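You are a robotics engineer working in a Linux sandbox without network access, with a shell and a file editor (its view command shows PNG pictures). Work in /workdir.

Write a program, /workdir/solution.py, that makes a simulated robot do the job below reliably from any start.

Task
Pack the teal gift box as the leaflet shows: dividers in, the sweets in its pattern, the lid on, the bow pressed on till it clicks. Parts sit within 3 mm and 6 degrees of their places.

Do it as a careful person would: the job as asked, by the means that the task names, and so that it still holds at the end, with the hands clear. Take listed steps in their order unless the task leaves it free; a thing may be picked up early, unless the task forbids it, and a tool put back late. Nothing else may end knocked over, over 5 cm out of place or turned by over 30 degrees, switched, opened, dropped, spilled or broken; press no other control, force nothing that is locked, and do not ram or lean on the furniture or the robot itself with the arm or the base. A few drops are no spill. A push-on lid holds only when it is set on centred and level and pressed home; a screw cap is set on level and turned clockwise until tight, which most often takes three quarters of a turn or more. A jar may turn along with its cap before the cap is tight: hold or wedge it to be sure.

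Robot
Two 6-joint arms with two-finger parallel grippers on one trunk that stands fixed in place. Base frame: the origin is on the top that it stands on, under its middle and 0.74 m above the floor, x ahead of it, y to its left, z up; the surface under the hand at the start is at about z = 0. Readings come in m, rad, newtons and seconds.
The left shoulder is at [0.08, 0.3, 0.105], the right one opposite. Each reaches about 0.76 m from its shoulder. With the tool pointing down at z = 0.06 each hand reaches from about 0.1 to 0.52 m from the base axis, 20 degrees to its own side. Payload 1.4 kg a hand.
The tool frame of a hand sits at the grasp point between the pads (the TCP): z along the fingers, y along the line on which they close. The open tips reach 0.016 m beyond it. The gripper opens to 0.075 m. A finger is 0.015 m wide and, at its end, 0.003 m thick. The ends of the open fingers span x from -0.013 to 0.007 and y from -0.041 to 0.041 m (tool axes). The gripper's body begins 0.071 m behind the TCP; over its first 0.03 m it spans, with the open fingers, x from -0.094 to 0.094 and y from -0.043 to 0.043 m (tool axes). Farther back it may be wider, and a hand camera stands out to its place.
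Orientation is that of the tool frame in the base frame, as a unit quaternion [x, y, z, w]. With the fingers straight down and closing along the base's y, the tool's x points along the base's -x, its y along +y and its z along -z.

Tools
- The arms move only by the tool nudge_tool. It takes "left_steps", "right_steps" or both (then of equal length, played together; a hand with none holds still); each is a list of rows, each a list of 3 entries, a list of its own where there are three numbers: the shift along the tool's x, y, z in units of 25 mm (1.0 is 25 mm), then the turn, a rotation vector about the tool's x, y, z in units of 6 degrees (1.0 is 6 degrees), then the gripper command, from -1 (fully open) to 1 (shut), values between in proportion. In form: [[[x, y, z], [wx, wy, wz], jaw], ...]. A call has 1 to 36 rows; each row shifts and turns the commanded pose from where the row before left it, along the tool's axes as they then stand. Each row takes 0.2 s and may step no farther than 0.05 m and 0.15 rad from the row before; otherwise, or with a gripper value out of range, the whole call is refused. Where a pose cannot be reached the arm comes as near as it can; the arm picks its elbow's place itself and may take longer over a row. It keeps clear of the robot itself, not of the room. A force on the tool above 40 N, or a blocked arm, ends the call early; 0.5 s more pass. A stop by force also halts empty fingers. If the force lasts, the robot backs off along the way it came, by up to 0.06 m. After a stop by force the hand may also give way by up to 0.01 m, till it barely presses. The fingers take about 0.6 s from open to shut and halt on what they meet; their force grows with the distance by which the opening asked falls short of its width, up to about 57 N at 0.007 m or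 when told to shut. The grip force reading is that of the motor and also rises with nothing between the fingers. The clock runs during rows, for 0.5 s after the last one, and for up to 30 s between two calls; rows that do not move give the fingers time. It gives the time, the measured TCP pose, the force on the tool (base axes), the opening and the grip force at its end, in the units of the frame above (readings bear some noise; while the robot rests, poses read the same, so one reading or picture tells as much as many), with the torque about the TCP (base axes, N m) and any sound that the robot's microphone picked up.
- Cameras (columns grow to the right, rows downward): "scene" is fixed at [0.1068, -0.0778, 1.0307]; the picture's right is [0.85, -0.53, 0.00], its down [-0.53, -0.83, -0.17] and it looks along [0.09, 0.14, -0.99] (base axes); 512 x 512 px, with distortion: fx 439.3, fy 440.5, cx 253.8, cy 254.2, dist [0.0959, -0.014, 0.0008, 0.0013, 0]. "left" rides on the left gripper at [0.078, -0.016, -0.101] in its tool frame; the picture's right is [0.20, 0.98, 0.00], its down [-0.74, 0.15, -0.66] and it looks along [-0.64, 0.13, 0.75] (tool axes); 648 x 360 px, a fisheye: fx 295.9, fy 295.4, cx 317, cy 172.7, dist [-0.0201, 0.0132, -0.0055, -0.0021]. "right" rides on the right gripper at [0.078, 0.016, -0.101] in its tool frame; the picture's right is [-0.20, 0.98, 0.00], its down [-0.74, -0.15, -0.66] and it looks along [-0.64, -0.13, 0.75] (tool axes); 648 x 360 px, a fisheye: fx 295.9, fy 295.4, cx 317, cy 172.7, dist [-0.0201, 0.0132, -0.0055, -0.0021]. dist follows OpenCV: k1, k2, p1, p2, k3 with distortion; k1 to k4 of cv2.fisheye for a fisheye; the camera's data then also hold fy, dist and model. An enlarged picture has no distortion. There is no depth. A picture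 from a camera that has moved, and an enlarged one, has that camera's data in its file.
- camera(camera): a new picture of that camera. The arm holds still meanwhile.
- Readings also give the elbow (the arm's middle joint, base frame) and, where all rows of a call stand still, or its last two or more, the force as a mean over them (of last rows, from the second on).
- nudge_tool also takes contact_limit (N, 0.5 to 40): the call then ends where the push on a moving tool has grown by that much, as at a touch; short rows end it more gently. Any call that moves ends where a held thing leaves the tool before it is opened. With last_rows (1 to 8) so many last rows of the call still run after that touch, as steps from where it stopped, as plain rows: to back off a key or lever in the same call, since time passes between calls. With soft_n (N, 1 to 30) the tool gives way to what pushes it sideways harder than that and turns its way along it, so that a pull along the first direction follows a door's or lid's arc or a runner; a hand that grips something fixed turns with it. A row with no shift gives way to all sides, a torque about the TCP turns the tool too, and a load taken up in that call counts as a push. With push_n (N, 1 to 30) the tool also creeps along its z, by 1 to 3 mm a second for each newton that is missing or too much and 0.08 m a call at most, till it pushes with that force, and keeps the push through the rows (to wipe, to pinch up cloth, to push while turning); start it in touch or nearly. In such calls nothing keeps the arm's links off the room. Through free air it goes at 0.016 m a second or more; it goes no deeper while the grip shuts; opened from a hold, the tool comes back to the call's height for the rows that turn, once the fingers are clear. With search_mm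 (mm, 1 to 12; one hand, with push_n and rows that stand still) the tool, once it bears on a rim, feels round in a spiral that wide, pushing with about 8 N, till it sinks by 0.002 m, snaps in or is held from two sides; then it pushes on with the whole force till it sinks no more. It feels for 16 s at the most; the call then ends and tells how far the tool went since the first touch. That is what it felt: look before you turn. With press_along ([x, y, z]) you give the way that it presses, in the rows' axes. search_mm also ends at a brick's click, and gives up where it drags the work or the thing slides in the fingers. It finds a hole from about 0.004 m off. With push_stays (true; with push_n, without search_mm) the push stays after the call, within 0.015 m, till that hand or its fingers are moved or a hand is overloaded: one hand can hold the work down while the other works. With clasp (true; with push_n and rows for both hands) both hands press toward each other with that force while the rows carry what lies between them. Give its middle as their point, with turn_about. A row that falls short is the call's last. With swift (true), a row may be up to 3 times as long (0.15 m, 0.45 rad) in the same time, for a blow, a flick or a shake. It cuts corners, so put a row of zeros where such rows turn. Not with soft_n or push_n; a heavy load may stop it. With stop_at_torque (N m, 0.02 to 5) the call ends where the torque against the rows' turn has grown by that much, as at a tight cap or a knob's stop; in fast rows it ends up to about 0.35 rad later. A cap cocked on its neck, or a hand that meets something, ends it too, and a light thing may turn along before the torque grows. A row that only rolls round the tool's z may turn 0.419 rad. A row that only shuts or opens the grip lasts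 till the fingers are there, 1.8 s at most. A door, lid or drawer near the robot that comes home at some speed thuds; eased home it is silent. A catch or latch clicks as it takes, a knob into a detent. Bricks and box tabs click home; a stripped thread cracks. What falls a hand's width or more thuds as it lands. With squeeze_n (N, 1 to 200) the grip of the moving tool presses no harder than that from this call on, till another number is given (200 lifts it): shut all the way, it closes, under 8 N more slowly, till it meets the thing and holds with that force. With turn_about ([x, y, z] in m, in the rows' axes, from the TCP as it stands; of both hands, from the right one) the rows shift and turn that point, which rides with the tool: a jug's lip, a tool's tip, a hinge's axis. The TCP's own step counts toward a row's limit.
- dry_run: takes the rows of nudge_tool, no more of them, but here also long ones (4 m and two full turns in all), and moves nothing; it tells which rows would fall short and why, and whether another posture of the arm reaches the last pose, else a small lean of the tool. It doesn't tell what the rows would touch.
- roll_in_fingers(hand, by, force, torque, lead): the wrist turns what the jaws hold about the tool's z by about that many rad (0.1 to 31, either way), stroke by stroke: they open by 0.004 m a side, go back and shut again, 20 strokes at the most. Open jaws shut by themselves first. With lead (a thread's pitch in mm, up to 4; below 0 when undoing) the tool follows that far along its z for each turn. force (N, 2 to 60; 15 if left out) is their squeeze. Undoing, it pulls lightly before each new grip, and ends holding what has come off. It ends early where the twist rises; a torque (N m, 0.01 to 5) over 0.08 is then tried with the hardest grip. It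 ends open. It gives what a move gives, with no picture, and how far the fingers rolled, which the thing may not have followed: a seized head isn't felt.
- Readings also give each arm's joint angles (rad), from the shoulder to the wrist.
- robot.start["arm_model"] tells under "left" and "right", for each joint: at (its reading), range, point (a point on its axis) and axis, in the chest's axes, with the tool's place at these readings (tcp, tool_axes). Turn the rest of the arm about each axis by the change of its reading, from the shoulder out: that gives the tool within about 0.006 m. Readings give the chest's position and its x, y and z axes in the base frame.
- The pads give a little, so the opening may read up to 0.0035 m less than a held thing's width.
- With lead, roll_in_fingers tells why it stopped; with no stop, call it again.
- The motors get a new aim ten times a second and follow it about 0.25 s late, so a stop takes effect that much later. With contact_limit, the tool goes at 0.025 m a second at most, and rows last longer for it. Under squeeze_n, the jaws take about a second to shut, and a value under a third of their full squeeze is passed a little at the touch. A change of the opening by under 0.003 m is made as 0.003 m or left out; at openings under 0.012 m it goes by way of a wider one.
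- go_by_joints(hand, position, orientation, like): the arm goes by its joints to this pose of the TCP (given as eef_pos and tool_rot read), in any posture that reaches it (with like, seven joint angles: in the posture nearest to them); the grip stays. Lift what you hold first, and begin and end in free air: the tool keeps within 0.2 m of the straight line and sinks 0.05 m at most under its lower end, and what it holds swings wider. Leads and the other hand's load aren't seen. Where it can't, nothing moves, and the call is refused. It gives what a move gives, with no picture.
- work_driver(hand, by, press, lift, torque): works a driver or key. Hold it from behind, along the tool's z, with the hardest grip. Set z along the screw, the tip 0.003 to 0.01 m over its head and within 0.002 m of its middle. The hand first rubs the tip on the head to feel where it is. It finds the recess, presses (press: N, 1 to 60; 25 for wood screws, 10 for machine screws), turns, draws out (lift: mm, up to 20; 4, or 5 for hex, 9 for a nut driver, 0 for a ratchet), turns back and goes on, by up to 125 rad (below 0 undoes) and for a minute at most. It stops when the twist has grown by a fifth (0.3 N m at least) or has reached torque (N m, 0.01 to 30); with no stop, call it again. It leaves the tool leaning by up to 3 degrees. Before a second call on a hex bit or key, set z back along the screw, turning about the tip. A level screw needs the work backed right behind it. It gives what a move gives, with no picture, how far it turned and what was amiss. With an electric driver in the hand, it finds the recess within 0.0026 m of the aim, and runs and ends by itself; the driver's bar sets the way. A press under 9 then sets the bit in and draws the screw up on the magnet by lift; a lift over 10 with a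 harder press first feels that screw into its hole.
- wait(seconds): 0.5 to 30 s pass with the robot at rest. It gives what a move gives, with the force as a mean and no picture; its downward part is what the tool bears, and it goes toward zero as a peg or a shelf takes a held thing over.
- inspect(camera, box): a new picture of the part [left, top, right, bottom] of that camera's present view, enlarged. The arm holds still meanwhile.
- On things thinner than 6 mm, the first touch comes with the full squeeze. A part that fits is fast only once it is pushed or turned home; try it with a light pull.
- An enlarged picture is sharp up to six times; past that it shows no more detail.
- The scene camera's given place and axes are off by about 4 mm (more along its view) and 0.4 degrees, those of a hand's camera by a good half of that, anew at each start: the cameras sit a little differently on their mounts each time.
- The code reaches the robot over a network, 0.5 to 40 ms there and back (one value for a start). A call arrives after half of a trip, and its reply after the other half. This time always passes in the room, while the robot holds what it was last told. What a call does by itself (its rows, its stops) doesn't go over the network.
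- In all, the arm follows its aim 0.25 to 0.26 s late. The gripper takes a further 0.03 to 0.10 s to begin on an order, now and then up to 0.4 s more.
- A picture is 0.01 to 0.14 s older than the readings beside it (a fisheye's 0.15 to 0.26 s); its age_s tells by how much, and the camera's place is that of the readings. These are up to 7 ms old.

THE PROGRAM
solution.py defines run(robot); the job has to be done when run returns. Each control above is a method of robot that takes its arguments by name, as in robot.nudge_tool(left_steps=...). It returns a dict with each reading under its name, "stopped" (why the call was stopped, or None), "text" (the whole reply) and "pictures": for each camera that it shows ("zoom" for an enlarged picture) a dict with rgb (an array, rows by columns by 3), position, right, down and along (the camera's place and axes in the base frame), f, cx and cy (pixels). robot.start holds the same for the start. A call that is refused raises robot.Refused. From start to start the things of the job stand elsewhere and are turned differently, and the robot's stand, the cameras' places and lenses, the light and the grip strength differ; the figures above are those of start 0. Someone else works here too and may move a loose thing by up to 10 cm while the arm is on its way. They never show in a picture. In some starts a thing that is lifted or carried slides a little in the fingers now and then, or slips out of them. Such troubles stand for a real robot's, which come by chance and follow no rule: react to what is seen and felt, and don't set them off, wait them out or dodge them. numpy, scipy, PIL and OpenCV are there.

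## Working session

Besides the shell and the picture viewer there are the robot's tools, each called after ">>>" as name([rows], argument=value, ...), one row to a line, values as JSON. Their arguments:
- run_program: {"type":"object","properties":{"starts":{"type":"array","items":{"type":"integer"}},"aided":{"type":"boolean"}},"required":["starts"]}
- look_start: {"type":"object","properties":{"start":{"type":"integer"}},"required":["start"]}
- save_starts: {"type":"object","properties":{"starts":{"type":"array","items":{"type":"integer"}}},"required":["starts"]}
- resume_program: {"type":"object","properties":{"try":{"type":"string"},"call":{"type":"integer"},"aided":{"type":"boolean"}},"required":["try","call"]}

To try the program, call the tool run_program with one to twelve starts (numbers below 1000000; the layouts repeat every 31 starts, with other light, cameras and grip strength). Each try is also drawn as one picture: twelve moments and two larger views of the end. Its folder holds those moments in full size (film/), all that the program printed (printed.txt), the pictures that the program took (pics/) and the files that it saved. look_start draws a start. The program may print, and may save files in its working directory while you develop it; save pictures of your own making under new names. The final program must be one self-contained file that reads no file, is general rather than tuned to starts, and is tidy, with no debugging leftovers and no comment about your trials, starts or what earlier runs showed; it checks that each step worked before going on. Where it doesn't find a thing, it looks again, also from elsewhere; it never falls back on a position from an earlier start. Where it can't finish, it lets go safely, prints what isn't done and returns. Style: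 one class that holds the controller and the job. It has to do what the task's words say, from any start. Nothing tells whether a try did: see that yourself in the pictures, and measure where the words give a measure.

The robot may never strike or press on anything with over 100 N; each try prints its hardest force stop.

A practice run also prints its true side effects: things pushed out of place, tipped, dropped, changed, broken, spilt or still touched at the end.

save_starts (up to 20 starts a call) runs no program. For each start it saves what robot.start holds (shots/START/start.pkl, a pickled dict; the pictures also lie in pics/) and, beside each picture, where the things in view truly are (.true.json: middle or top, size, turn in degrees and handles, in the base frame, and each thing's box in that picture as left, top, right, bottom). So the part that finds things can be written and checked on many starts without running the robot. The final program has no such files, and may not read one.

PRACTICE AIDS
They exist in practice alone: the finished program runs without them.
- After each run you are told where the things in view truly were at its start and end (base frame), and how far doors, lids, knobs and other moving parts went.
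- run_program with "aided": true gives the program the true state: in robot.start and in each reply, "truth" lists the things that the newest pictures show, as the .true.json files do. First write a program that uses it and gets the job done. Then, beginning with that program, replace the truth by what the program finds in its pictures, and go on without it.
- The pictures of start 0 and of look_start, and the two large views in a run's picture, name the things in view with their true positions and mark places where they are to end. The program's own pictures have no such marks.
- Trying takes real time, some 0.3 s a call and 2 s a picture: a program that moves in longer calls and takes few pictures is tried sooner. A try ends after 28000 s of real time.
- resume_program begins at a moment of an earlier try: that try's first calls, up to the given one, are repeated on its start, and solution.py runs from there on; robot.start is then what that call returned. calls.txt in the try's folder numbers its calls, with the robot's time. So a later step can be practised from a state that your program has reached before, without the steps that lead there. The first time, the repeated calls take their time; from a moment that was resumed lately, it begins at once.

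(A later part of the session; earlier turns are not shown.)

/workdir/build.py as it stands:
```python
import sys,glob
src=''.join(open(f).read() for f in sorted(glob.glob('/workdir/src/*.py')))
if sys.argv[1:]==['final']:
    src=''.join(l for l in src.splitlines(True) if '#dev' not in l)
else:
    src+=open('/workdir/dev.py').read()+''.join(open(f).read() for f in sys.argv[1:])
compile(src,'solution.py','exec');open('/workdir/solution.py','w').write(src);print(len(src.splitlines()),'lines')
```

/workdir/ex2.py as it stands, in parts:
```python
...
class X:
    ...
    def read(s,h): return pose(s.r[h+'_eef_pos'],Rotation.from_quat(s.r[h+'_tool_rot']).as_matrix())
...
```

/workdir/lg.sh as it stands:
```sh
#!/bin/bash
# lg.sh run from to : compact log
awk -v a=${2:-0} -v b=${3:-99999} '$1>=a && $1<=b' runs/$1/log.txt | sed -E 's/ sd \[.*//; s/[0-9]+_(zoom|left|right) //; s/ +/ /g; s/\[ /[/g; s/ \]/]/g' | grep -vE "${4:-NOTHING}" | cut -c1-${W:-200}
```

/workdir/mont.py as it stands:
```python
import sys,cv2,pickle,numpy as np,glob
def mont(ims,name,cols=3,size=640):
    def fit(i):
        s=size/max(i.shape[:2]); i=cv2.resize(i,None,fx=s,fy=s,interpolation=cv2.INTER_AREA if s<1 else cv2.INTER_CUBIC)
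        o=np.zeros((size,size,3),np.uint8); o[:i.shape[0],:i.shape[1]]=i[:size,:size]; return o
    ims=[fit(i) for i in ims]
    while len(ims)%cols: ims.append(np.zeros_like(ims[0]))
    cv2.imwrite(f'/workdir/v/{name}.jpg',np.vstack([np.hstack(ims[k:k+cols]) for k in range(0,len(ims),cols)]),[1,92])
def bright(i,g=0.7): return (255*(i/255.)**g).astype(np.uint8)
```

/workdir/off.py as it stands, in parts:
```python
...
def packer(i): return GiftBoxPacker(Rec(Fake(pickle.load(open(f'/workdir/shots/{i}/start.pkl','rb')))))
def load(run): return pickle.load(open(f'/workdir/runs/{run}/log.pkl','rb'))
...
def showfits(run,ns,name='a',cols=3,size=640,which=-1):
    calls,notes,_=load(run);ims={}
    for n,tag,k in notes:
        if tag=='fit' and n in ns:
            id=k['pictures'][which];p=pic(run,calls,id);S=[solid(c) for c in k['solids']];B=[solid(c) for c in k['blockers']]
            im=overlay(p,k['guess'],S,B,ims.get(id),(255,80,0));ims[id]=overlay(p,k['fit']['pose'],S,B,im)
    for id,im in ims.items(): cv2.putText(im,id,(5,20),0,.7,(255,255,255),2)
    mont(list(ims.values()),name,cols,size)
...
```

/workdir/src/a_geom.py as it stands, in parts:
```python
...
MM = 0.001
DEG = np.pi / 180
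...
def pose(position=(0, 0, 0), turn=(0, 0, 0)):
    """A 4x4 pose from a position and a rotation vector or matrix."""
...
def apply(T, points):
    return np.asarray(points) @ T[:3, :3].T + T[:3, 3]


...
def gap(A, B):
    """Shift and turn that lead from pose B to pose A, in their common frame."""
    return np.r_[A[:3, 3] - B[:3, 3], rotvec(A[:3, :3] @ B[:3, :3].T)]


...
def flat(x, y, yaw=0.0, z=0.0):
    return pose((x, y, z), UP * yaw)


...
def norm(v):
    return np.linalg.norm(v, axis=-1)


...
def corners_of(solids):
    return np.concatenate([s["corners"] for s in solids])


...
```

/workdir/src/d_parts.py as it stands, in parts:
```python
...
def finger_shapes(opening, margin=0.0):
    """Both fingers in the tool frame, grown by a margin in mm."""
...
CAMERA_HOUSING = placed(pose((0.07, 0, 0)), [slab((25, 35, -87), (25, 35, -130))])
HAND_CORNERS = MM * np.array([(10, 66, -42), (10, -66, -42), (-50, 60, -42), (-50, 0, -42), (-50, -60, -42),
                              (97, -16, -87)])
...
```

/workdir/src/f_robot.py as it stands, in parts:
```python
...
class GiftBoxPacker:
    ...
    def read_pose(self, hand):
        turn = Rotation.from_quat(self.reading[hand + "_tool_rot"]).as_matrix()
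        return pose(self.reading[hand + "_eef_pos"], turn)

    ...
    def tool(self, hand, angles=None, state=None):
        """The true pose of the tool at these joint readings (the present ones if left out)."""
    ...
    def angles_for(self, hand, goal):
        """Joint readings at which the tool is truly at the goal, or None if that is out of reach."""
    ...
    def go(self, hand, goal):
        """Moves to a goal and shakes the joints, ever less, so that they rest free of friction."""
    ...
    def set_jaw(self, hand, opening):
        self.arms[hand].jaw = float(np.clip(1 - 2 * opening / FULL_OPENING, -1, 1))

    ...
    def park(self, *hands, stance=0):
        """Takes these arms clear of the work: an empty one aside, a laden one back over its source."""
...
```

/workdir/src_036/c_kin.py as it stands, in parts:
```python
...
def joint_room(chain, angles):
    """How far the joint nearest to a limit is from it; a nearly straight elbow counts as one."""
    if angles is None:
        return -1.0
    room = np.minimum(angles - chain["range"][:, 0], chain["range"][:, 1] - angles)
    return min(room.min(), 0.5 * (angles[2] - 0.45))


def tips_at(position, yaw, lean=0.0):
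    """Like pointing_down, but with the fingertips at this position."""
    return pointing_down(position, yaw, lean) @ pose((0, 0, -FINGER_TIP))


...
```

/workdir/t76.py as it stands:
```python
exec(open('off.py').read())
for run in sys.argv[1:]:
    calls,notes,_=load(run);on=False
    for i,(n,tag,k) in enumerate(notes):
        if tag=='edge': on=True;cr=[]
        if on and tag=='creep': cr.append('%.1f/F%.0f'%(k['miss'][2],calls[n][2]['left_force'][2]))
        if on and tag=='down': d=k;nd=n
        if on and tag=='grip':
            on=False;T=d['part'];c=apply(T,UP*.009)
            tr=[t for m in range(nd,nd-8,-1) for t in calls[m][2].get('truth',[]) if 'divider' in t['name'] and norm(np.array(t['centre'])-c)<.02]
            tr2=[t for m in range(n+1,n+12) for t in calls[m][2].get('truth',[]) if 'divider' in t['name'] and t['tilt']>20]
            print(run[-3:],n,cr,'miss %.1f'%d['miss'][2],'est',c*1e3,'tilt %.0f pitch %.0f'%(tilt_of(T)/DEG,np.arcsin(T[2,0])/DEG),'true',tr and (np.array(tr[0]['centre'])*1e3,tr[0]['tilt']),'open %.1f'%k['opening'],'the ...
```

```bash
cd /workdir; for s in 201 38; do echo == $s; W=150 ./lg.sh 037_start$s 0 9999 'fit|search|settle|creep|lie|held held|calibrated|check|down miss=.*F=.*\]$' | sed -E 's/ grasp=\[[^]]*\] \[[^]]*\]//; s/ index.*//; s/ F=[0-9.]+ held.*//' | awk '/dropped/{p=1} p' | head -60; done
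```

```text
== 201
57 t124 dropped at=[212. 384.6 94.7] inbox=[199. 50.3 94.6] t=[(array([182., 429., 15.]), -91.0, 112)]
59 t127 failed 
119 t269 plan kind=long hand=left cost=0.366 source=[187. 423. 8.] [0. 0. 90.]
132 t343 edge cost=0.077 grasp=[-0. -5.6 6.5] source=[196.7 428.9 19.9] [-87.2 -85.9 56.5]
139 t358 grip opening=17.7
140 t360 roll roll=-70.0 room=0.445
141 t368 stopped why=stopped in row 36 (left hand): the held thing left the tool; the commanded pose is now the measured one text=['stopped in row 36 
163 t418 plan kind=long hand=left cost=0.188 source=[332. 206.8 8.] [0. 0. -54.8]
176 t462 edge cost=0.281 grasp=[-42. 9.8 9.] source=[337.2 208.9 28.4] [82.8 -42.7 -42.8]
185 t479 grip opening=17.4
186 t481 roll roll=90.0 room=0.355
195 t509 near ok=[True, True, False] miss=[-1.8 0. -0.6 -0.6 0.1 0.4]
198 t515 grip opening=2.0
200 t518 roll roll=20 room=0.75
210 t560 near ok=[True, True, True] miss=[0.4 0.9 1.2 0.4 0.4 -0.4]
213 t566 grip opening=2.0
248 t620 plan kind=long hand=left cost=0.38 source=[150.4 424.1 8.] [0. 0. 102.4]
258 t646 grip opening=2.0
285 t692 plan kind=short hand=left cost=0.168 source=[252.7 446.9 8.] [0. 0. 102.5]
294 t714 grip opening=2.0
315 t749 plan kind=short hand=left cost=0.19 source=[286.9 454.2 8.] [0. 0. 102.5]
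325 t772 grip opening=2.0
352 t814 plan kind=short hand=left cost=0.142 source=[218.5 439.3 8.] [0. 0. 102.5]
362 t838 grip opening=2.0
366 t846 dropped at=[254.3 246.4 95.8] inbox=[62.3 6.2 95.9] t=[(array([252., 313., 2.]), -172.0, 90)]
368 t850 failed 
376 t857 plan kind=short hand=left cost=0.045 source=[256. 301.8 8.] [0. 0. 8.]
389 t901 edge cost=0.008 grasp=[-0. -12.3 9.8] source=[260.9 302.7 0.9] [-86. -5.8 6.4]
396 t917 grip opening=17.4
397 t919 roll roll=-60.0 room=0.547
407 t946 near ok=[True, True, True] miss=[-0.5 -0.1 0.9 -0.2 -0.3 0.1]
410 t952 grip opening=2.0
412 t956 roll roll=20 room=0.741
422 t1000 near ok=[True, np.False_, False] miss=[7.3 -2.8 2.8 -2.3 -1.5 1.9]
425 t1006 grip opening=0.0
431 t1019 near ok=[np.False_, np.False_, True] miss=[-3.3 -13.4 3. 1.2 -5.7 1.7]
439 t1037 near ok=[np.False_, True, True] miss=[3. -1.8 -0.5 -2.5 -0. -2.5]
442 t1043 grip opening=0.0
525 t1258 plan kind=short hand=left cost=0.119 source=[269. 117. 8.] [-0. -0. -90.]
538 t1334 edge cost=1.948 grasp=[-36. 9.8 9.] source=[279.8 116.9 29.2] [67.6 -71.8 -70.8]
544 t1347 grip opening=17.1
545 t1349 roll roll=90.0 room=0.419
554 t1375 near ok=[True, True, True] miss=[-0.1 -0.5 0.8 0. 0.4 0.]
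557 t1381 grip opening=2.0
559 t1384 roll roll=20 room=0.751
566 t1425 near ok=[np.False_, np.False_, np.False_] miss=[8.9 -2.8 4.4 -1.8 -1.8 2.2]
573 t1439 near ok=[np.False_, True, True] miss=[0.5 -0.8 -0.7 -1.1 -0.4 -0.9]
576 t1450 grip opening=11.6
586 t1475 failed 
== 38
123 t260 dropped at=[246.4 158.8 96.1] inbox=[38.6 -13.9 96.1] t=[(array([287., 197., 27.]), -155.0, 94)]
125 t263 failed 
185 t410 plan kind=short hand=left cost=0.201 source=[317.8 374.5 8.] [0. 0. 93.7]
194 t440 grip opening=1.9
218 t478 plan kind=short hand=left cost=0.176 source=[248.2 370.5 8.] [0. 0. 93.6]
230 t505 grip opening=1.9
317 t629 failed 
377 t775 plan kind=short hand=left cost=0.176 source=[249.5 368.6 8.] [0. 0. 93.1]
388 t807 grip opening=1.9
392 t814 dropped at=[259.3 266.2 95.3] inbox=[145.9 -3.8 95.4] t=[(array([268., 290., 20.]), -128.0, 9), (array([275., 208., 27.]), -147.0, 93)]
394 t817 failed 
455 t966 plan kind=short hand=left cost=0.139 source=[262.6 294.1 8.] [0. 0. 50.8]
470 t1003 grip opening=1.9
516 t1066 displaced slot=part share=0.731
534 t1089 displaced slot=part share=0.806
548 t1115 failed 
609 t1261 plan kind=short hand=left cost=0.137 source=[259. 299.9 8.] [0. 0. 51.2]
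622 t1309 edge cost=0.089 grasp=[-0. -7.6 10.7] source=[266.4 296.9 12.5] [-66.9 -41.8 36.3]
629 t1325 grip opening=0.0
642 t1363 edge cost=0.19 grasp=[-18. -9.6 9.2] source=[271.1 291.2 12.3] [-77.3 -47.3 32.6]
652 t1380 grip opening=17.5
653 t1382 roll roll=-60.0 room=0.616
663 t1411 near ok=[True, True, True] miss=[1.1 0.5 -2.1 -0.2 -0.1 0.2]
666 t1417 grip opening=1.9
668 t1420 roll roll=20 room=0.771
677 t1464 near ok=[np.False_, True, np.False_] miss=[10.7 -4. 1.1 -1.8 -2.3 1.9]
679 t1469 stopped why=None text=['left hand out of reach, approached as far as the arm can: row 3 (row 3: the arm would meet the other arm; short by 0
685 t1482 near ok=[np.False_, np.False_, True] miss=[4.5 -6.8 4.4 0.4 -4.5 -1.4]
688 t1493 grip opening=11.2
697 t1517 failed 
759 t1668 plan kind=short hand=left cost=0.193 source=[304.2 80.4 8.] [-0. -0. -107.2]
772 t1719 edge cost=0.116 grasp=[0. -12. 8.4] source=[301. 84. 2.3] [-62.1 84.2 -80.6]
780 t1734 grip opening=0.0
793 t1773 edge cost=0.242 grasp=[-24. -12. 8.4] source=[300.7 83.8 2.4] [-62.2 84.3 -80.3]
801 t1788 grip opening=17.5
802 t1790 roll roll=-60.0 room=0.623
811 t1814 near ok=[True, True, True] miss=[1. 0.1 2. 0.1 -0.1 -0.2]
814 t1821 grip opening=1.9
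816 t1824 roll roll=20 room=0.779
825 t1868 near ok=[np.False_, np.False_, True] miss=[-14.7 -7. -0.4 -2. 3.4 4.]
827 t1872 stopped why=None text=['left hand out of reach, approached as far as the arm can: row 4 (row 4: the arm would meet the other arm; short by 0
833 t1886 near ok=[np.False_, np.False_, True] miss=[7.8 -2.5 1.6 -0.9 -6.5 -1.]
836 t1896 grip opening=10.8
845 t1921 failed 
```

```bash
cd /workdir && W=170 ./lg.sh 037_start201 410 446 'search|creep'; python - <<'E'
exec(open('off.py').read())
calls,notes,_=load('037_start201')
for n in range(412,432):
    c=calls[n]
    if c[0]=='nudge_tool': print(n,{k[:1]:len(v) for k,v in c[1].items() if 'steps' in k},c[2]['stopped'],[l[:200] for l in c[2]['text'].split('\n') if ': [' not in l and len(l)>30],c[2]['left_force'],c[2]['right_force'],np.array(c[2]['left_eef_pos'])*1e3,np.array(c[2]['right_eef_pos'])*1e3)
ns=sorted({n for n,t,k in notes if t=='fit' and 412<n<442});print(ns)
showfits('037_start201',ns,'a',3,430)
E
```

```text
410 t952 grip opening=2.0 F=54.5 held=[1.9 -0. 2.1] [0. 0.5 0.]
412 t956 roll roll=20 room=0.741
419 t992 fit gold share 0.94 n 88 d [2.2 -3.9 0.1] [-0.2 0.1 0.9]
422 t1000 fit gold share 0.00 n 0 d [0. 0. 0.] [0. 0. 0.]
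422 t1000 near ok=[True, np.False_, False] miss=[7.3 -2.8 2.8 -2.3 -1.5 1.9]
425 t1006 grip opening=0.0 F=38.0 held=[3.2 0. 3.6] [0. 0.4 0.]
431 t1019 fit gold share 0.76 n 88 d [12.7 1.1 1.4] [6.1 1.5 0.1]
431 t1019 near ok=[np.False_, np.False_, True] miss=[-3.3 -13.4 3. 1.2 -5.7 1.7]
437 t1033 fit gold share 0.72 n 94 d [13.1 -15.9 -0.4] [-1. -3.8 2.3]
439 t1037 fit gold share 0.71 n 100 d [1.3 2.1 0.6] [-0.5 -3.8 -1.2]
439 t1037 near ok=[np.False_, True, True] miss=[3. -1.8 -0.5 -2.5 -0. -2.5]
442 t1043 grip opening=0.0 F=40.5 held=[4.6 0. 3.5] [0. 1.5 0.]
412 {'l': 9} None [] [-0.8, 1.2, -0.7] [-1.4, -1.0, 0.0] [253.4 146.9 140.5] [271.5  57.1 131.4]
413 {'l': 36} None [] [-3.7, -2.2, -2.9] [-0.3, 0.3, -0.2] [174.1 368.8 113.3] [271.4  57.2 131.3]
414 {'l': 23} None [] [2.7, -1.4, -1.5] [-0.6, -0.3, 0.8] [-113.6  474.5  117.2] [271.3  57.2 131.3]
415 {'r': 36} None [] [1.6, -2.0, -2.2] [-0.9, -4.4, -1.4] [-114.   474.6  117.5] [263.6  59.4 130.3]
416 {'r': 5} None [] [2.2, -2.3, -0.9] [-1.3, -0.9, -0.6] [-114.1  474.6  117.5] [265.   58.6 130.4]
417 {'l': 36} None [] [-3.8, 0.5, -3.5] [-0.8, -0.7, -0.9] [202.3 325.5 116.8] [265.1  58.7 130.7]
418 {'l': 31} None [] [1.2, 3.4, -2.2] [-1.2, -1.7, -0.3] [289.1 161.5 143.2] [264.   56.4 128.8]
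420 {'l': 16} None [] [5.2, 7.1, -2.0] [-4.2, -3.0, 1.3] [242.  157.5 130.2] [246.5  49.4 119. ]
421 {'l': 14} None [] [2.1, 9.5, -2.4] [-1.8, -4.8, 2.3] [252.5 148.8 124.7] [251.   41.3 114.7]
423 {'l': 13} None [] [2.5, 9.7, 0.9] [-1.4, -7.6, 0.6] [258.3 137.2 112.3] [252.8  30.4 107.4]
424 {'l': 5} None [] [-1.4, 11.7, 7.3] [0.7, -10.2, -1.2] [263.6 132.7 106.2] [257.5  23.8 104.4]
425 {'l': 2} None [] [0.6, 9.4, 5.3] [1.4, -9.9, -0.7] [267.  133.7 104.7] [260.6  22.9 105. ]
426 {'l': 2} None [] [3.4, 10.9, 5.7] [-0.7, -10.4, -0.4] [275.1 134.3 106.3] [257.7  22.9 103.9]
427 {'l': 10} None [] [2.5, 6.9, -2.3] [-1.8, -8.0, -1.2] [259.8 151.7 129.2] [257.2  48.7 119. ]
428 {'l': 13} None [] [-2.1, 2.9, -4.1] [0.2, -3.6, 0.0] [267.1 169.2 157.9] [266.9  60.8 134.5]
429 {'l': 15} None [] [0.6, 0.0, 0.2] [0.0, -2.4, -0.6] [229.3 149.7 159.1] [263.5  57.4 131.1]
430 {'l': 13} None [] [0.1, 1.7, -0.1] [-1.0, -2.2, 0.1] [249.4 167.7 151. ] [265.5  55.5 130.2]
[419, 422, 431, 437, 439]
```

View /workdir/v/a.jpg

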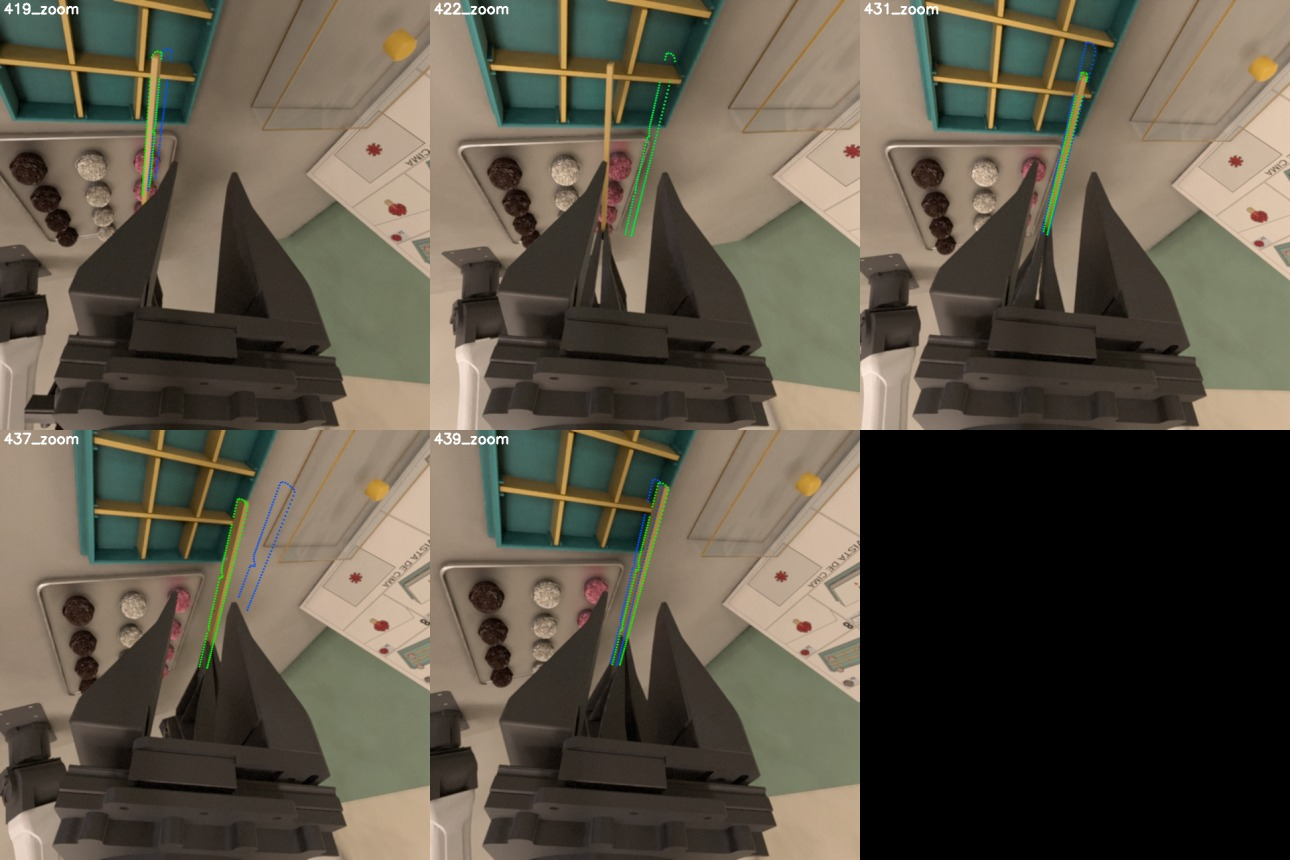

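```bash
cd /workdir && python t76.py 037_start38 037_start41 037_start53 2>&1 | sed -E 's/array//g' | cut -c1-220; for s in 41 53; do echo == $s; W=130 ./lg.sh 037_start$s 0 9999 'fit|search|settle|creep|lie|held held|calibrated|check|down miss=.*F=.*\]$|roll roll|displaced' | sed -E 's/ grasp=\[[^]]*\] \[[^]]*\]//; s/ index.*//; s/ F=[0-9.]+ held.*//; s/np.False_/NOGO/g; s/ miss=.*//; s/ t[0-9]+//' | awk '/dropped/{p=1} p' | head -60; done
```

```text
t38 629 ['-7.6/F12'] miss -8.3 est [259.2 301.5  14.3] tilt 77 pitch 9 true (([264., 300.,  14.]), 76) open 0.0 then (([268., 296.,  12.]), 90)
t38 652 ['-4.3/F6', '-4.0/F9', '-3.8/F14'] miss -4.5 est [263.9 297.1  12.7] tilt 89 pitch 10 true (([268., 296.,  12.]), 90) open 17.5 then (([267., 295.,  43.]), 93)
t38 780 ['-6.3/F7', '-5.9/F11', '-5.6/F12'] miss -6.8 est [309.3  81.4   1.7] tilt 93 pitch 0 true (([313.,  82.,   2.]), 90) open 0.0 then (([313.,  82.,   2.]), 90)
t38 801 ['-1.6/F4', '-1.6/F4', '-1.6/F4'] miss -2.2 est [308.7  80.9   1.9] tilt 93 pitch 0 true (([313.,  82.,   2.]), 90) open 17.5 then (([314.,  81.,  31.]), 90)
t41 288 ['-0.2/F2'] miss -0.5 est [241.4 323.9  29.1] tilt 89 pitch 1 true (([240., 326.,  27.]), 87) open 17.3 then (([239., 325.,  57.]), 88)
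t41 373 ['-2.0/F5', '-1.9/F4', '-1.9/F4'] miss -2.3 est [301.5 105.6   1.8] tilt 93 pitch 0 true (([302., 110.,   2.]), 90) open 17.3 then (([302., 110.,  30.]), 90)
t41 440 ['-1.9/F5', '-1.9/F4', '-1.8/F3'] miss -2.4 est [304.1 111.1   1.9] tilt 92 pitch -0 true (([304., 116.,   2.]), 90) open 17.7 then (([302., 118.,  29.]), 90)
t41 507 ['-2.0/F3', '-2.0/F4', '-2.0/F4'] miss -2.6 est [309.3 106.1   2.3] tilt 93 pitch 0 true (([310., 111.,   2.]), 90) open 17.3 then (([313., 111.,  30.]), 90)
t41 572 ['-6.8/F5', '-6.6/F11', '-6.2/F15'] miss -8.3 est [288.7 100.6   2.3] tilt 92 pitch 0 true (([289., 105.,   2.]), 90) open 0.0 then (([289., 105.,   2.]), 90)
t41 595 ['-1.9/F4', '-1.9/F5', '-2.0/F6'] miss -2.4 est [288.7 100.9   2.4] tilt 91 pitch 0 true (([289., 105.,   2.]), 90) open 17.3 then (([291., 105.,  30.]), 90)
t41 681 ['-1.9/F3', '-1.9/F5', '-1.8/F5'] miss -2.2 est [284.3 115.9   4.3] tilt 74 pitch -0 true (([284., 120.,   4.]), 74) open 17.3 then (([284., 121.,  30.]), 90)
t53 608 ['-5.0/F4', '-4.0/F5', '-3.7/F6'] miss -3.7 est [218.6  46.4  24.9] tilt 88 pitch 9 true (([214.,  49.,  25.]), 87) open 12.2 then (([220.,  45.,  24.]), 88)
t53 627 ['-0.9/F3', '-0.5/F2'] miss -0.7 est [223.6  42.5  25. ] tilt 88 pitch 10 true (([220.,  45.,  24.]), 88) open 17.5 then (([219.,  46.,  54.]), 88)
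== 41
123 dropped at=[321.4 439.5 95.1] inbox=[209.8 -101.4 95.] t=[]
125 failed 
134 plan kind=short hand=left cost=0.358 source=[313.6 456.2 8.] [0. 0. 99.2]
148 grip opening=2.0
166 plan kind=short hand=left cost=0.199 source=[332.1 525.3 8.] [0. 0. 116.1]
174 grip opening=2.0
192 plan kind=short hand=left cost=0.342 source=[269.2 495.1 8.] [0. 0. 115.8]
202 grip opening=2.0
206 dropped at=[267.1 304.3 96.3] inbox=[72. -54.5 96.3] t=[(array([240., 326., 27.]), -150.0, 87)]
208 failed 
267 plan kind=short hand=left cost=0.263 source=[245. 327. 8.] [0. 0. 33.]
281 edge cost=0.228 grasp=[-36. -9.7 9.1] source=[246.4 316. 27.4] [-86.6 -24.2 22.]
288 grip opening=17.3
299 near ok=[True, True, True]
302 grip opening=2.0
310 stopped why=None text=['left hand out of reach, approached as far as the arm can: row 14 (row 14: the arm would meet the 
311 stopped why=None text=['left hand out of reach, approached as far as the arm can: row 1 (row 1: the arm would meet the ot
312 stopped why=None text=['left hand out of reach, approached as far as the arm can: row 1 (row 1: the arm would meet the ot
312 near ok=[NOGO, NOGO, NOGO]
315 stopped why=None text=['left hand out of reach, approached as far as the arm can: row 2 (row 2: the arm would meet the ot
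316 stopped why=None text=['left hand out of reach, approached as far as the arm can: row 1 (row 1: the arm would meet the ot
317 stopped why=None text=['left hand out of reach, approached as far as the arm can: row 1 (row 1: the arm would meet the ot
317 near ok=[NOGO, NOGO, NOGO]
320 stopped why=None text=['left hand out of reach, approached as far as the arm can: row 2 (row 2: the arm would meet the ot
321 stopped why=None text=['left hand out of reach, approached as far as the arm can: row 1 (row 1: the arm would meet the ot
322 stopped why=None text=['left hand out of reach, approached as far as the arm can: row 1 (row 1: the arm would meet the ot
322 near ok=[NOGO, NOGO, NOGO]
353 plan kind=short hand=left cost=0.311 source=[300.6 104. 8.] [-0. -0. -92.1]
365 edge cost=0.093 grasp=[-0. -11.6 8.4] source=[292.5 105.5 2.7] [-70.2 73.1 -69.6]
373 grip opening=17.3
383 near ok=[True, True, True]
386 grip opening=2.0
394 stopped why=None text=['left hand out of reach, approached as far as the arm can: row 14 (row 14: the arm would meet the 
395 stopped why=None text=['left hand out of reach, approached as far as the arm can: row 1 (row 1: the arm would meet the ot
396 stopped why=None text=['left hand out of reach, approached as far as the arm can: row 1 (row 1: the arm would meet the ot
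396 near ok=[NOGO, NOGO, NOGO]
398 stopped why=None text=['left hand out of reach, approached as far as the arm can: row 1 (row 1: the arm would meet the ot
399 stopped why=None text=['left hand out of reach, approached as far as the arm can: row 1 (row 1: the arm would meet the ot
400 stopped why=None text=['left hand out of reach, approached as far as the arm can: row 1 (row 1: the arm would meet the ot
401 stopped why=None text=['left hand out of reach, approached as far as the arm can: row 1 (row 1: the arm would meet the ot
401 near ok=[NOGO, NOGO, NOGO]
403 stopped why=None text=['left hand out of reach, approached as far as the arm can: row 1 (row 1: the arm would meet the ot
404 stopped why=None text=['left hand out of reach, approached as far as the arm can: row 1 (row 1: the arm would meet the ot
405 stopped why=None text=['left hand out of reach, approached as far as the arm can: row 1 (row 1: the arm would meet the ot
406 stopped why=None text=['left hand out of reach, approached as far as the arm can: row 1 (row 1: the arm would meet the ot
406 near ok=[NOGO, NOGO, NOGO]
408 stopped why=None text=['left hand out of reach, approached as far as the arm can: row 1 (row 1: the arm would meet the ot
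432 edge cost=0.174 grasp=[-18. -11.6 8.5] source=[295.1 110.3 2.6] [-74.1 65.8 -63.3]
440 grip opening=17.7
450 near ok=[True, True, True]
453 grip opening=2.0
461 stopped why=None text=['left hand out of reach, approached as far as the arm can: row 14 (row 14: the arm would meet the
462 stopped why=None text=['left hand out of reach, approached as far as the arm can: row 1 (row 1: the arm would meet the o
463 stopped why=None text=['left hand out of reach, approached as far as the arm can: row 1 (row 1: the arm would meet the o
463 near ok=[NOGO, NOGO, NOGO]
465 stopped why=None text=['left hand out of reach, approached as far as the arm can: row 1 (row 1: the arm would meet the o
466 stopped why=None text=['left hand out of reach, approached as far as the arm can: row 1 (row 1: the arm would meet the o
467 stopped why=None text=['left hand out of reach, approached as far as the arm can: row 1 (row 1: the arm would meet the o
468 stopped why=None text=['left hand out of reach, approached as far as the arm can: row 1 (row 1: the arm would meet the o
468 near ok=[NOGO, NOGO, NOGO]
== 53
401 dropped at=[223.5 9.3 96.6] inbox=[92.8 7.3 96.6] t=[(array([221., 42., 32.]), -111.0, 11)]
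403 failed 
465 plan kind=long hand=left cost=0.216 source=[254.2 187.1 8.] [0. 0. -73.4]
474 grip opening=1.9
495 plan kind=long hand=left cost=0.476 source=[231. 39. 8.] [-0. -0. -105.]
506 plan kind=long hand=left cost=0.489 source=[363. 197. 8.] [0. 0. -75.]
519 grip opening=1.9
523 dropped at=[199.9 -3.6 93.4] inbox=[66.6 14.2 93.4] t=[(array([214., 49., 25.]), -126.0, 87)]
525 failed 
587 plan kind=long hand=left cost=0.502 source=[225. 47. 8.] [-0. -0. -117.]
600 edge cost=0.12 grasp=[-0. 9.5 9.3] source=[225.8 41.2 25.] [38.1 -95.1 -90.]
608 grip opening=12.2
621 edge cost=0.25 grasp=[-24. 9.5 9.3] source=[230.7 37.3 24.4] [37.6 -95.4 -90.6]
627 grip opening=17.5
637 near ok=[True, True, True]
640 grip opening=2.3
653 near ok=[True, True, True]
656 grip opening=1.9
729 plan kind=short hand=right cost=0.524 source=[317.6 88.3 8.] [0. 0. 38.5]
736 failed 
773 plan kind=short hand=left cost=0.641 source=[315.4 91.4 8.] [0. 0. 36.9]
798 plan kind=short hand=left cost=0.595 source=[290. 197.5 8.] [0. 0. -73.1]
809 grip opening=1.9
896 failed 
934 plan kind=short hand=left cost=0.822 source=[328.5 206.1 8.] [0. 0. -74.1]
941 grip opening=1.9
```

```bash
cd /workdir && W=150 ./lg.sh 037_start53 725 900 'creep|settle' | sed -E 's/ grasp=\[[^]]*\] \[[^]]*\]//; s/ index.*//' | cut -c1-140 | head -70; W=150 ./lg.sh 037_start53 493 520 'creep|settle'| cut -c1-140
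```

```text
729 t1844 search name=short looks=3 found=[[448.0, -50.0], [290.0, 198.0], [326.0, 206.0], [318.0, 88.0]]
729 t1844 search name=short looks=3 found=[[448.0, -50.0], [290.0, 198.0], [326.0, 206.0], [318.0, 88.0]]
729 t1844 plan kind=short hand=right cost=0.524 source=[317.6 88.3 8.] [0. 0. 38.5]
734 t1873 fit gold share 0.50 n 85 d [5. -5.4 -7.4] [-0.2 0.8 -0.6]
736 t1880 fit gold share 0.42 n 60 d [-11.8 7.6 -1.2] [0.2 0.1 -0.9]
736 t1880 failed 
736 t1880 search name=short looks=0 found=[]
744 t1887 search name=short looks=1 found=[[290.0, 197.0]]
752 t1897 search name=short looks=2 found=[[290.0, 197.0]]
773 t1956 search name=short looks=3 found=[[290.0, 197.0], [327.0, 205.0], [315.0, 91.0]]
773 t1956 plan kind=short hand=left cost=0.641 source=[315.4 91.4 8.] [0. 0. 36.9]
775 t1967 fit gold share 0.39 n 63 d [5.1 1.3 -0.1] [0. -0. -0.4]
775 t1967 search name=short looks=3 found=[[290.0, 197.0], [327.0, 205.0]]
798 t2034 search name=short looks=4 found=[[290.0, 197.0], [327.0, 205.0]]
798 t2034 plan kind=short hand=left cost=0.595 source=[290. 197.5 8.] [0. 0. -73.1]
802 t2056 fit gold share 0.92 n 132 d [2.9 2.5 0.5] [-0.1 0.1 -0.4]
804 t2063 fit gold share 0.76 n 134 d [21.7 0.5 0.8] [0.1 -0.1 0.3]
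806 t2067 fit gold share 0.71 n 128 d [0.4 -0.1 -0.] [-0. 0. 0.]
808 t2070 down miss=[-0.3 -0.7 0.1] part=[298.7 177. 8.] [-0. 0.1 -73.1] F=[-0.4, -0.1, 0.0]
809 t2071 grip opening=1.9 F=54.7 held=[-0.5 0. -0.] [0. -0. 0.]
813 t2080 fit teal share 0.99 n 362 d [-2.9 -0.7 -0.1] [0.1 0.2 0.1]
813 t2080 fit gold share 0.90 n 97 d [0.1 -0.2 -0.3] [-0.1 -0.2 0.2]
816 t2084 fit teal share 1.00 n 391 d [-0.2 -0.1 0.1] [-0.1 -0. 0.1]
816 t2084 fit gold share 0.87 n 96 d [-0.1 -0.1 -0.1] [-0. -0.1 0.]
819 t2087 fit teal share 1.00 n 392 d [0.5 0. -0.] [0. -0. 0.]
819 t2087 fit gold share 0.88 n 97 d [-0. -0. -0.] [-0. -0.1 -0.]
822 t2091 fit teal share 1.00 n 395 d [-0.6 0.1 -0.] [0. 0. -0.]
822 t2091 fit gold share 0.88 n 95 d [0.1 -0. -0.] [-0. -0.1 -0.]
822 t2091 held held=[40.1 -0.1 16.5] [-0.1 -170.3 -0.1] opening=1.9
824 t2095 down miss=[-0.3 2.5 -8.7] F=[1.3, -7.0, 2.5]
828 t2100 fit teal share 0.99 n 365 d [0.8 0. 0.] [0.1 -0.1 0.1]
828 t2100 displaced slot=part share=0.234
828 t2100 fit gold share 0.96 n 102 d [4.4 -0. 4.7] [-0.1 6.8 -0.1]
831 t2103 fit teal share 1.00 n 384 d [-0.8 0.2 -0.4] [-0. 0. -0.1]
831 t2103 fit gold share 0.91 n 82 d [1.3 -0. 0.2] [0. 0.1 0.]
834 t2107 fit teal share 1.00 n 385 d [0.4 -0.2 0.1] [-0.1 0.1 0.]
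834 t2107 fit gold share 0.89 n 85 d [0.7 -0. 0.1] [0. 0.1 0.]
837 t2110 fit teal share 1.00 n 389 d [-0.2 0.3 0.] [0.1 0.1 -0.1]
837 t2110 fit gold share 0.91 n 84 d [0.8 -0. 0.1] [0. 0. 0.]
840 t2114 fit teal share 0.99 n 387 d [0.6 -0.2 -0.3] [-0.1 -0.1 0.]
840 t2114 fit gold share 0.90 n 85 d [0.6 -0. 0.1] [0. 0.1 0.]
840 t2114 held held=[33. -0.1 12.9] [0. -163.4 -0.2] opening=1.9
842 t2117 down miss=[-0.3 2.3 -11.1] F=[-0.5, 1.5, -1.3]
846 t2122 fit teal share 0.98 n 349 d [-0.4 0.2 0.1] [0.2 0. 0.]
846 t2122 displaced slot=part share=0.198
846 t2122 fit gold share 0.98 n 90 d [0.6 -0. 3.5] [-0.1 6.6 0.]
849 t2126 fit teal share 0.99 n 383 d [0.3 0. -0.4] [0. -0. 0.1]
849 t2126 fit gold share 0.91 n 81 d [1.3 -0. 0.2] [0.1 0.2 0.]
852 t2129 fit teal share 0.99 n 386 d [0.1 -0.4 -0.1] [-0. 0.1 0.1]
852 t2129 fit gold share 0.91 n 79 d [0.5 -0. 0.1] [0.1 0.2 0.1]
855 t2132 fit teal share 0.99 n 381 d [-0.5 0.5 -0.1] [0. -0. -0.2]
855 t2132 fit gold share 0.90 n 71 d [0.4 -0. 0.1] [0. 0. -0.]
858 t2136 fit teal share 0.98 n 378 d [0.3 -0.2 0.] [-0. -0. 0.1]
858 t2136 fit gold share 0.92 n 84 d [0.3 -0. 0.1] [0.1 0.1 0.]
861 t2140 fit teal share 0.98 n 374 d [0. -0.3 0.1] [-0. -0. 0.]
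861 t2140 fit gold share 0.92 n 76 d [0.3 -0. 0.1] [0. -0. -0.]
864 t2143 fit teal share 0.99 n 380 d [-0.4 0.4 0.2] [0.1 0. -0.1]
864 t2143 fit gold share 0.90 n 74 d [0.3 -0. 0.1] [0. 0. 0.]
867 t2146 fit teal share 0.99 n 364 d [0.6 -0.3 -0.] [-0. -0.1 0.1]
867 t2146 fit gold share 0.93 n 78 d [-0. -0. 0.1] [0. -0. 0.]
870 t2150 fit teal share 0.99 n 379 d [0. -0.1 -0.1] [-0.1 0. -0.]
870 t2150 fit gold share 0.93 n 77 d [0.3 -0. 0.1] [0.1 0. 0.]
873 t2153 fit teal share 0.99 n 381 d [-0.4 -0. -0.1] [0. 0.1 0.]
873 t2153 fit gold share 0.91 n 75 d [0.3 -0. 0.1] [0.1 0. 0.]
873 t2153 held held=[28.8 -0.2 10.1] [-0. -156.6 0.] opening=1.9
875 t2156 down miss=[-0.2 2.6 -14.8] F=[0.4, 2.5, -1.4]
879 t2161 fit teal share 0.99 n 361 d [0.2 0.2 -0.] [-0. -0.1 -0.]
879 t2161 displaced slot=part share=0.133
879 t2161 fit gold share 0.84 n 71 d [-0.5 -0.2 3.6] [0.2 5.1 -0.2]
882 t2165 fit teal share 0.98 n 375 d [0.4 -0.5 -0.1] [-0. 0. 0.1]
495 t1204 fit teal share 0.92 n 301 d [-1. 0.3 1.] [0.1 0.2 -0.2]
495 t1204 fit gold share 0.96 n 205 d [-0.4 0.3 0.2] [-0.4 0.1 -0.]
495 t1204 check miss=[-0.5 0. 0.4] tilt=0.374 est [-0.5 -23.5 5.4] true [-0. -22.8 14.]
495 t1204 search name=long looks=4 found=[]
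495 t1204 plan kind=long hand=left cost=0.476 grasp=[35. 0. 22.8] [0. 180. 0.] source=[231. 39. 8.] [-0. -0. -105.] index=[0. 23.5]
497 t1238 fit gold share 0.42 n 98 d [7.3 -10.7 -1.] [0. 0.5 -16.8]
498 t1238 fit gold share 0.41 n 85 d [1.4 -4.3 -12.1] [-5.4 15.2 -8.6]
498 t1238 fit gold share 0.46 n 109 d [13.3 -12.1 9.3] [-1.5 -13.1 -8.]
498 t1238 fit gold share 0.42 n 100 d [5. 2.8 -11.] [-6.5 11.4 10.7]
498 t1238 lie upright=0.409 best=0.458
500 t1246 fit gold share 0.03 n 5 d [0.9 -1.3 -1.] [2.5 0.4 -0.5]
500 t1246 fit gold share 0.03 n 5 d [-0.2 -1.3 -0.5] [1.8 0.2 -0.4]
500 t1246 fit gold share 0.04 n 7 d [-3.1 1.5 -3.5] [0.2 -1. -1.9]
500 t1246 lie upright=0.032 best=0.035
503 t1259 fit gold share 0.04 n 7 d [-0.2 2. 1.] [6.8 -2. -2.5]
503 t1259 fit gold share 0.02 n 3 d [0.1 -3.6 -3.2] [-0.6 -0.5 0.4]
503 t1259 fit gold share 0.05 n 9 d [20.8 -11.5 -6.2] [4.3 2.7 1.5]
503 t1259 lie upright=0.043 best=0.052
504 t1259 fit gold share 0.53 n 94 d [4.5 0.4 -9.3] [-0.4 11. -4.1]
506 t1267 fit gold share 0.07 n 14 d [-7.3 -5.5 -0.1] [-21.3 -1.1 -0.1]
506 t1267 search name=long looks=4 found=[]
506 t1267 plan kind=long hand=left cost=0.489 grasp=[35. 0. 22.8] [0. 180. 0.] source=[363. 197. 8.] [0. 0. -75.] index=[0. 23.5]
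508 t1274 fit gold share 0.74 n 136 d [6.6 1.9 1.] [-0.1 -0.1 1.3]
509 t1274 fit gold share 0.74 n 133 d [-0.4 0.4 1.8] [-0.3 0. 0.]
509 t1274 fit gold share 0.36 n 79 d [-8.1 1.9 3.] [-0.4 0.6 -1.2]
509 t1274 fit gold share 0.33 n 72 d [-3.5 0.5 -1.6] [-0.8 -0.2 0.4]
509 t1274 lie upright=0.739 best=0.357
510 t1274 fit gold share 0.73 n 135 d [-0. -0.1 0.] [0. 0. 0.]
512 t1281 fit gold share 0.71 n 143 d [-0.1 -0.6 1.7] [0.4 0.2 0.1]
514 t1288 fit gold share 0.73 n 158 d [-21.5 0.7 -1.4] [0. 0.1 0.3]
516 t1292 fit gold share 0.77 n 163 d [0.1 0.5 -0.2] [0.1 0.1 0.]
518 t1294 down miss=[-0.7 1.1 -0.2] part=[361.3 209.4 6.5] [-0.2 0.2 -73.5] F=[-3.7, 1.3, -1.4]
519 t1296 grip opening=1.9 F=54.9 held=[1.4 0. 0.1] [0. 0.3 0.]
```

```bash
cd /workdir && cat > t77.py <<'E'
exec(open('off.py').read())
np.set_printoptions(precision=2)
corn=np.r_[corners_of(CAMERA_HOUSING),corners_of(finger_shapes(.03)),HAND_CORNERS,HAND_CORNERS*(1,-1,1)]
hand,other,side='left','right',1
p=packer(0)
def room(h,T): return '%.2f/%.0f'%(joint_room(p.arms[h].chain,p.angles_for(h,T)),apply(T,corn)[:,2].min()*1e3)
for yaw,pitch in ((95,20),(95,28),(105,25)):
  line = flat(0.28, 0.12 * side, -yaw * side * DEG, 0.1) @ pose(turn=(0, -pitch * DEG, 0))
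  print(yaw,pitch,'A',[room(hand,line@pose(turn=(r*DEG,0,0))@tips_at((0,0,-.006),0,l*DEG)@pose((0,0,-.04))) for r,l in ((-15,0),(0,0),(20,0),(0,10),(0,19),(0,-10))])
  for lean in (80,90):
    END=tips_at(((68-13)*MM,0,.008),np.pi,lean*DEG)
    print('  ',lean,{r:room(other,line@pose(turn=(r*DEG,0,0))@pose((0,0,-.009))@END@pose((0,0,-.02))) for r in (-110,-90,-60,0,20,60,90,110)})
E
python t77.py
```

```text
95 20 A ['-1.00/124', '0.29/130', '0.61/122', '0.35/126', '0.38/121', '0.21/133']
   80 {-110: '0.52/69', -90: '0.55/84', -60: '0.65/93', 0: '0.87/95', 20: '0.78/90', 60: '0.55/93', 90: '0.33/84', 110: '-1.00/69'}
   90 {-110: '0.52/77', -90: '0.66/83', -60: '0.70/87', 0: '0.67/69', 20: '0.63/65', 60: '0.51/87', 90: '0.25/83', 110: '-1.00/77'}
95 28 A ['0.04/122', '0.34/127', '0.68/120', '0.38/122', '0.40/117', '0.27/131']
   80 {-110: '0.61/89', -90: '0.65/104', -60: '0.74/113', 0: '0.76/124', 20: '0.81/119', 60: '0.73/113', 90: '0.28/104', 110: '-1.00/89'}
   90 {-110: '0.61/98', -90: '0.82/104', -60: '0.86/107', 0: '0.86/97', 20: '0.81/93', 60: '0.69/107', 90: '0.19/104', 110: '-1.00/98'}
105 25 A ['-1.00/123', '0.24/128', '0.62/121', '0.25/124', '0.23/119', '0.21/132']
   80 {-110: '0.45/82', -90: '0.73/97', -60: '0.87/106', 0: '0.84/113', 20: '0.86/108', 60: '0.66/106', 90: '0.44/97', 110: '0.09/82'}
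   90 {-110: '0.41/90', -90: '0.61/96', -60: '0.68/99', 0: '0.70/86', 20: '0.67/83', 60: '0.57/99', 90: '0.38/96', 110: '-1.00/90'}
```

```bash
cd /workdir && cat > e18.py <<'E'


def experiment(p):
    """clearance of the two hands at the hand-over, with empty fingers"""
    for hand,other,side in (('left','right',1),):
        line=flat(0.28,0.12*side,-100*side*DEG,0.1)@pose(turn=(0,-25*DEG,0))
        END=tips_at(((68-13)*MM,0,.008),np.pi,85*DEG)
        p.set_jaw(hand,.03);p.set_jaw(other,.003)
        for roll in (0,20):
            H=line@pose(turn=(roll*DEG,0,0))@pose((0,0,-.009))
            p.giver=None;p.go(other,H@END);p.giver=other;B=p.read_pose(other)
            for x in (-9,10,25):
                out=[]
                for a,b in ((.03,.04),(-.03,.04),(0,.03),(0,0),(0,.04)):
                    if x>10 and b==0: continue
                    g=H@tips_at((x*MM,0,.004),0,0)@pose((0,a,-b));ok=p.go(hand,g)
                    out.append('%d/%.0f/%.0f%s'%(ok,norm(gap(g,p.tool(hand))[:3])*1e3,norm(gap(B,p.read_pose(other))[:3])*1e3,'!'*('reach' in p.reading['text'])))
                print(roll,x,*out)
        p.giver=None;p.go(hand,line@tips_at((0,0,-.006),0));p.giver=hand;A=p.read_pose(hand);p.set_jaw(other,.03)
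        for roll in (90,-90):
            H=line@pose(turn=(roll*DEG,0,0))@pose((0,0,-.009));out=[]
            for a,b in ((.03,.04),(-.03,.04),(0,.03),(0,0),(0,-.015),(0,.05)):
                g=H@END@pose((0,a,-b));ok=p.go(other,g)
                out.append('%d/%.0f/%.0f%s'%(ok,norm(gap(g,p.tool(other))[:3])*1e3,norm(gap(A,p.read_pose(hand))[:3])*1e3,'!'*('reach' in p.reading['text'])))
            print(roll,*out)
        p.giver=None;p.park(other);p.park(hand)
E
python build.py e18.py
```

```text
2204 lines
```

>>> run_program(starts=[41], aided=true)

```text
start 41: the program ran to its end; ended at 244 s after 57 calls; force stops 0; side effects: none; picture: runs/038_start41/film.png
truly, at the start (base frame, m): teal gift box middle [0.208, 0.238, 0.013], turned -93.0 degrees; long divider middle [0.204, 0.467, 0.017], turned -64.0 degrees; long divider middle [0.236, 0.482, 0.017], turned -64.0 degrees; short divider middle [0.267, 0.498, 0.017], turned -64.0 degrees; short divider middle [0.299, 0.513, 0.017], turned -64.0 degrees; short divider middle [0.33, 0.528, 0.017], turned -64.0 degrees; chocolate sweet middle [0.185, 0.005, 0.019], turned -100.0 degrees; chocolate sweet middle [0.174, -0.054, 0.019], turned -63.0 degrees; chocolate sweet middle [0.163, -0.113, 0.019], turned -26.0 degrees; chocolate sweet middle [0.152, -0.172, 0.019], turned 11.0 degrees; coconut sweet middle [0.244, -0.005, 0.019], turned -63.0 degrees; coconut sweet middle [0.233, -0.064, 0.019], turned -26.0 degrees; coconut sweet middle [0.222, -0.123, 0.019], turned 11.0 degrees; coconut sweet middle [0.211, -0.182, 0.019], turned 48.0 degrees; pink sweet middle [0.303, -0.016, 0.019], turned -26.0 degrees; pink sweet middle [0.292, -0.075, 0.019], turned 11.0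 degrees
truly, at the end (base frame, m): teal gift box middle [0.208, 0.238, 0.013], turned -93.0 degrees; long divider middle [0.204, 0.467, 0.017], turned -64.0 degrees; long divider middle [0.236, 0.482, 0.017], turned -64.0 degrees; short divider middle [0.267, 0.498, 0.017], turned -64.0 degrees; short divider middle [0.299, 0.513, 0.017], turned -64.0 degrees; short divider middle [0.33, 0.528, 0.017], turned -64.0 degrees; chocolate sweet middle [0.185, 0.005, 0.019], turned -100.0 degrees; chocolate sweet middle [0.174, -0.054, 0.019], turned -63.0 degrees; chocolate sweet middle [0.163, -0.113, 0.019], turned -26.0 degrees; chocolate sweet middle [0.152, -0.172, 0.019], turned 11.0 degrees; coconut sweet middle [0.244, -0.005, 0.019], turned -63.0 degrees; coconut sweet middle [0.233, -0.064, 0.019], turned -26.0 degrees; coconut sweet middle [0.222, -0.123, 0.019], turned 11.0 degrees; coconut sweet middle [0.211, -0.182, 0.019], turned 48.0 degrees; pink sweet middle [0.303, -0.016, 0.019], turned -26.0 degrees; pink sweet middle [0.292, -0.075, 0.019], turned 11.0 degrees
0 -9 1/2/1 1/2/1 1/1/1 1/2/1 1/3/1
0 10 1/2/1 1/1/1 1/1/1 1/1/2 1/1/2
0 25 1/1/2 1/1/2 1/1/2 1/1/2
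20 -9 1/1/0 1/1/1 1/2/1 1/2/1 1/0/1
20 10 1/1/1 1/1/1 1/2/1 1/2/1 1/1/1
20 25 1/1/1 1/2/1 1/2/3 1/2/3
90 1/2/0 1/1/0 1/1/0 1/1/0 1/2/0 1/2/1
-90 0/38/10! 0/38/15! 0/120/98 0/10/88 1/1/88 1/1/87
real 239 s cpu 2
```

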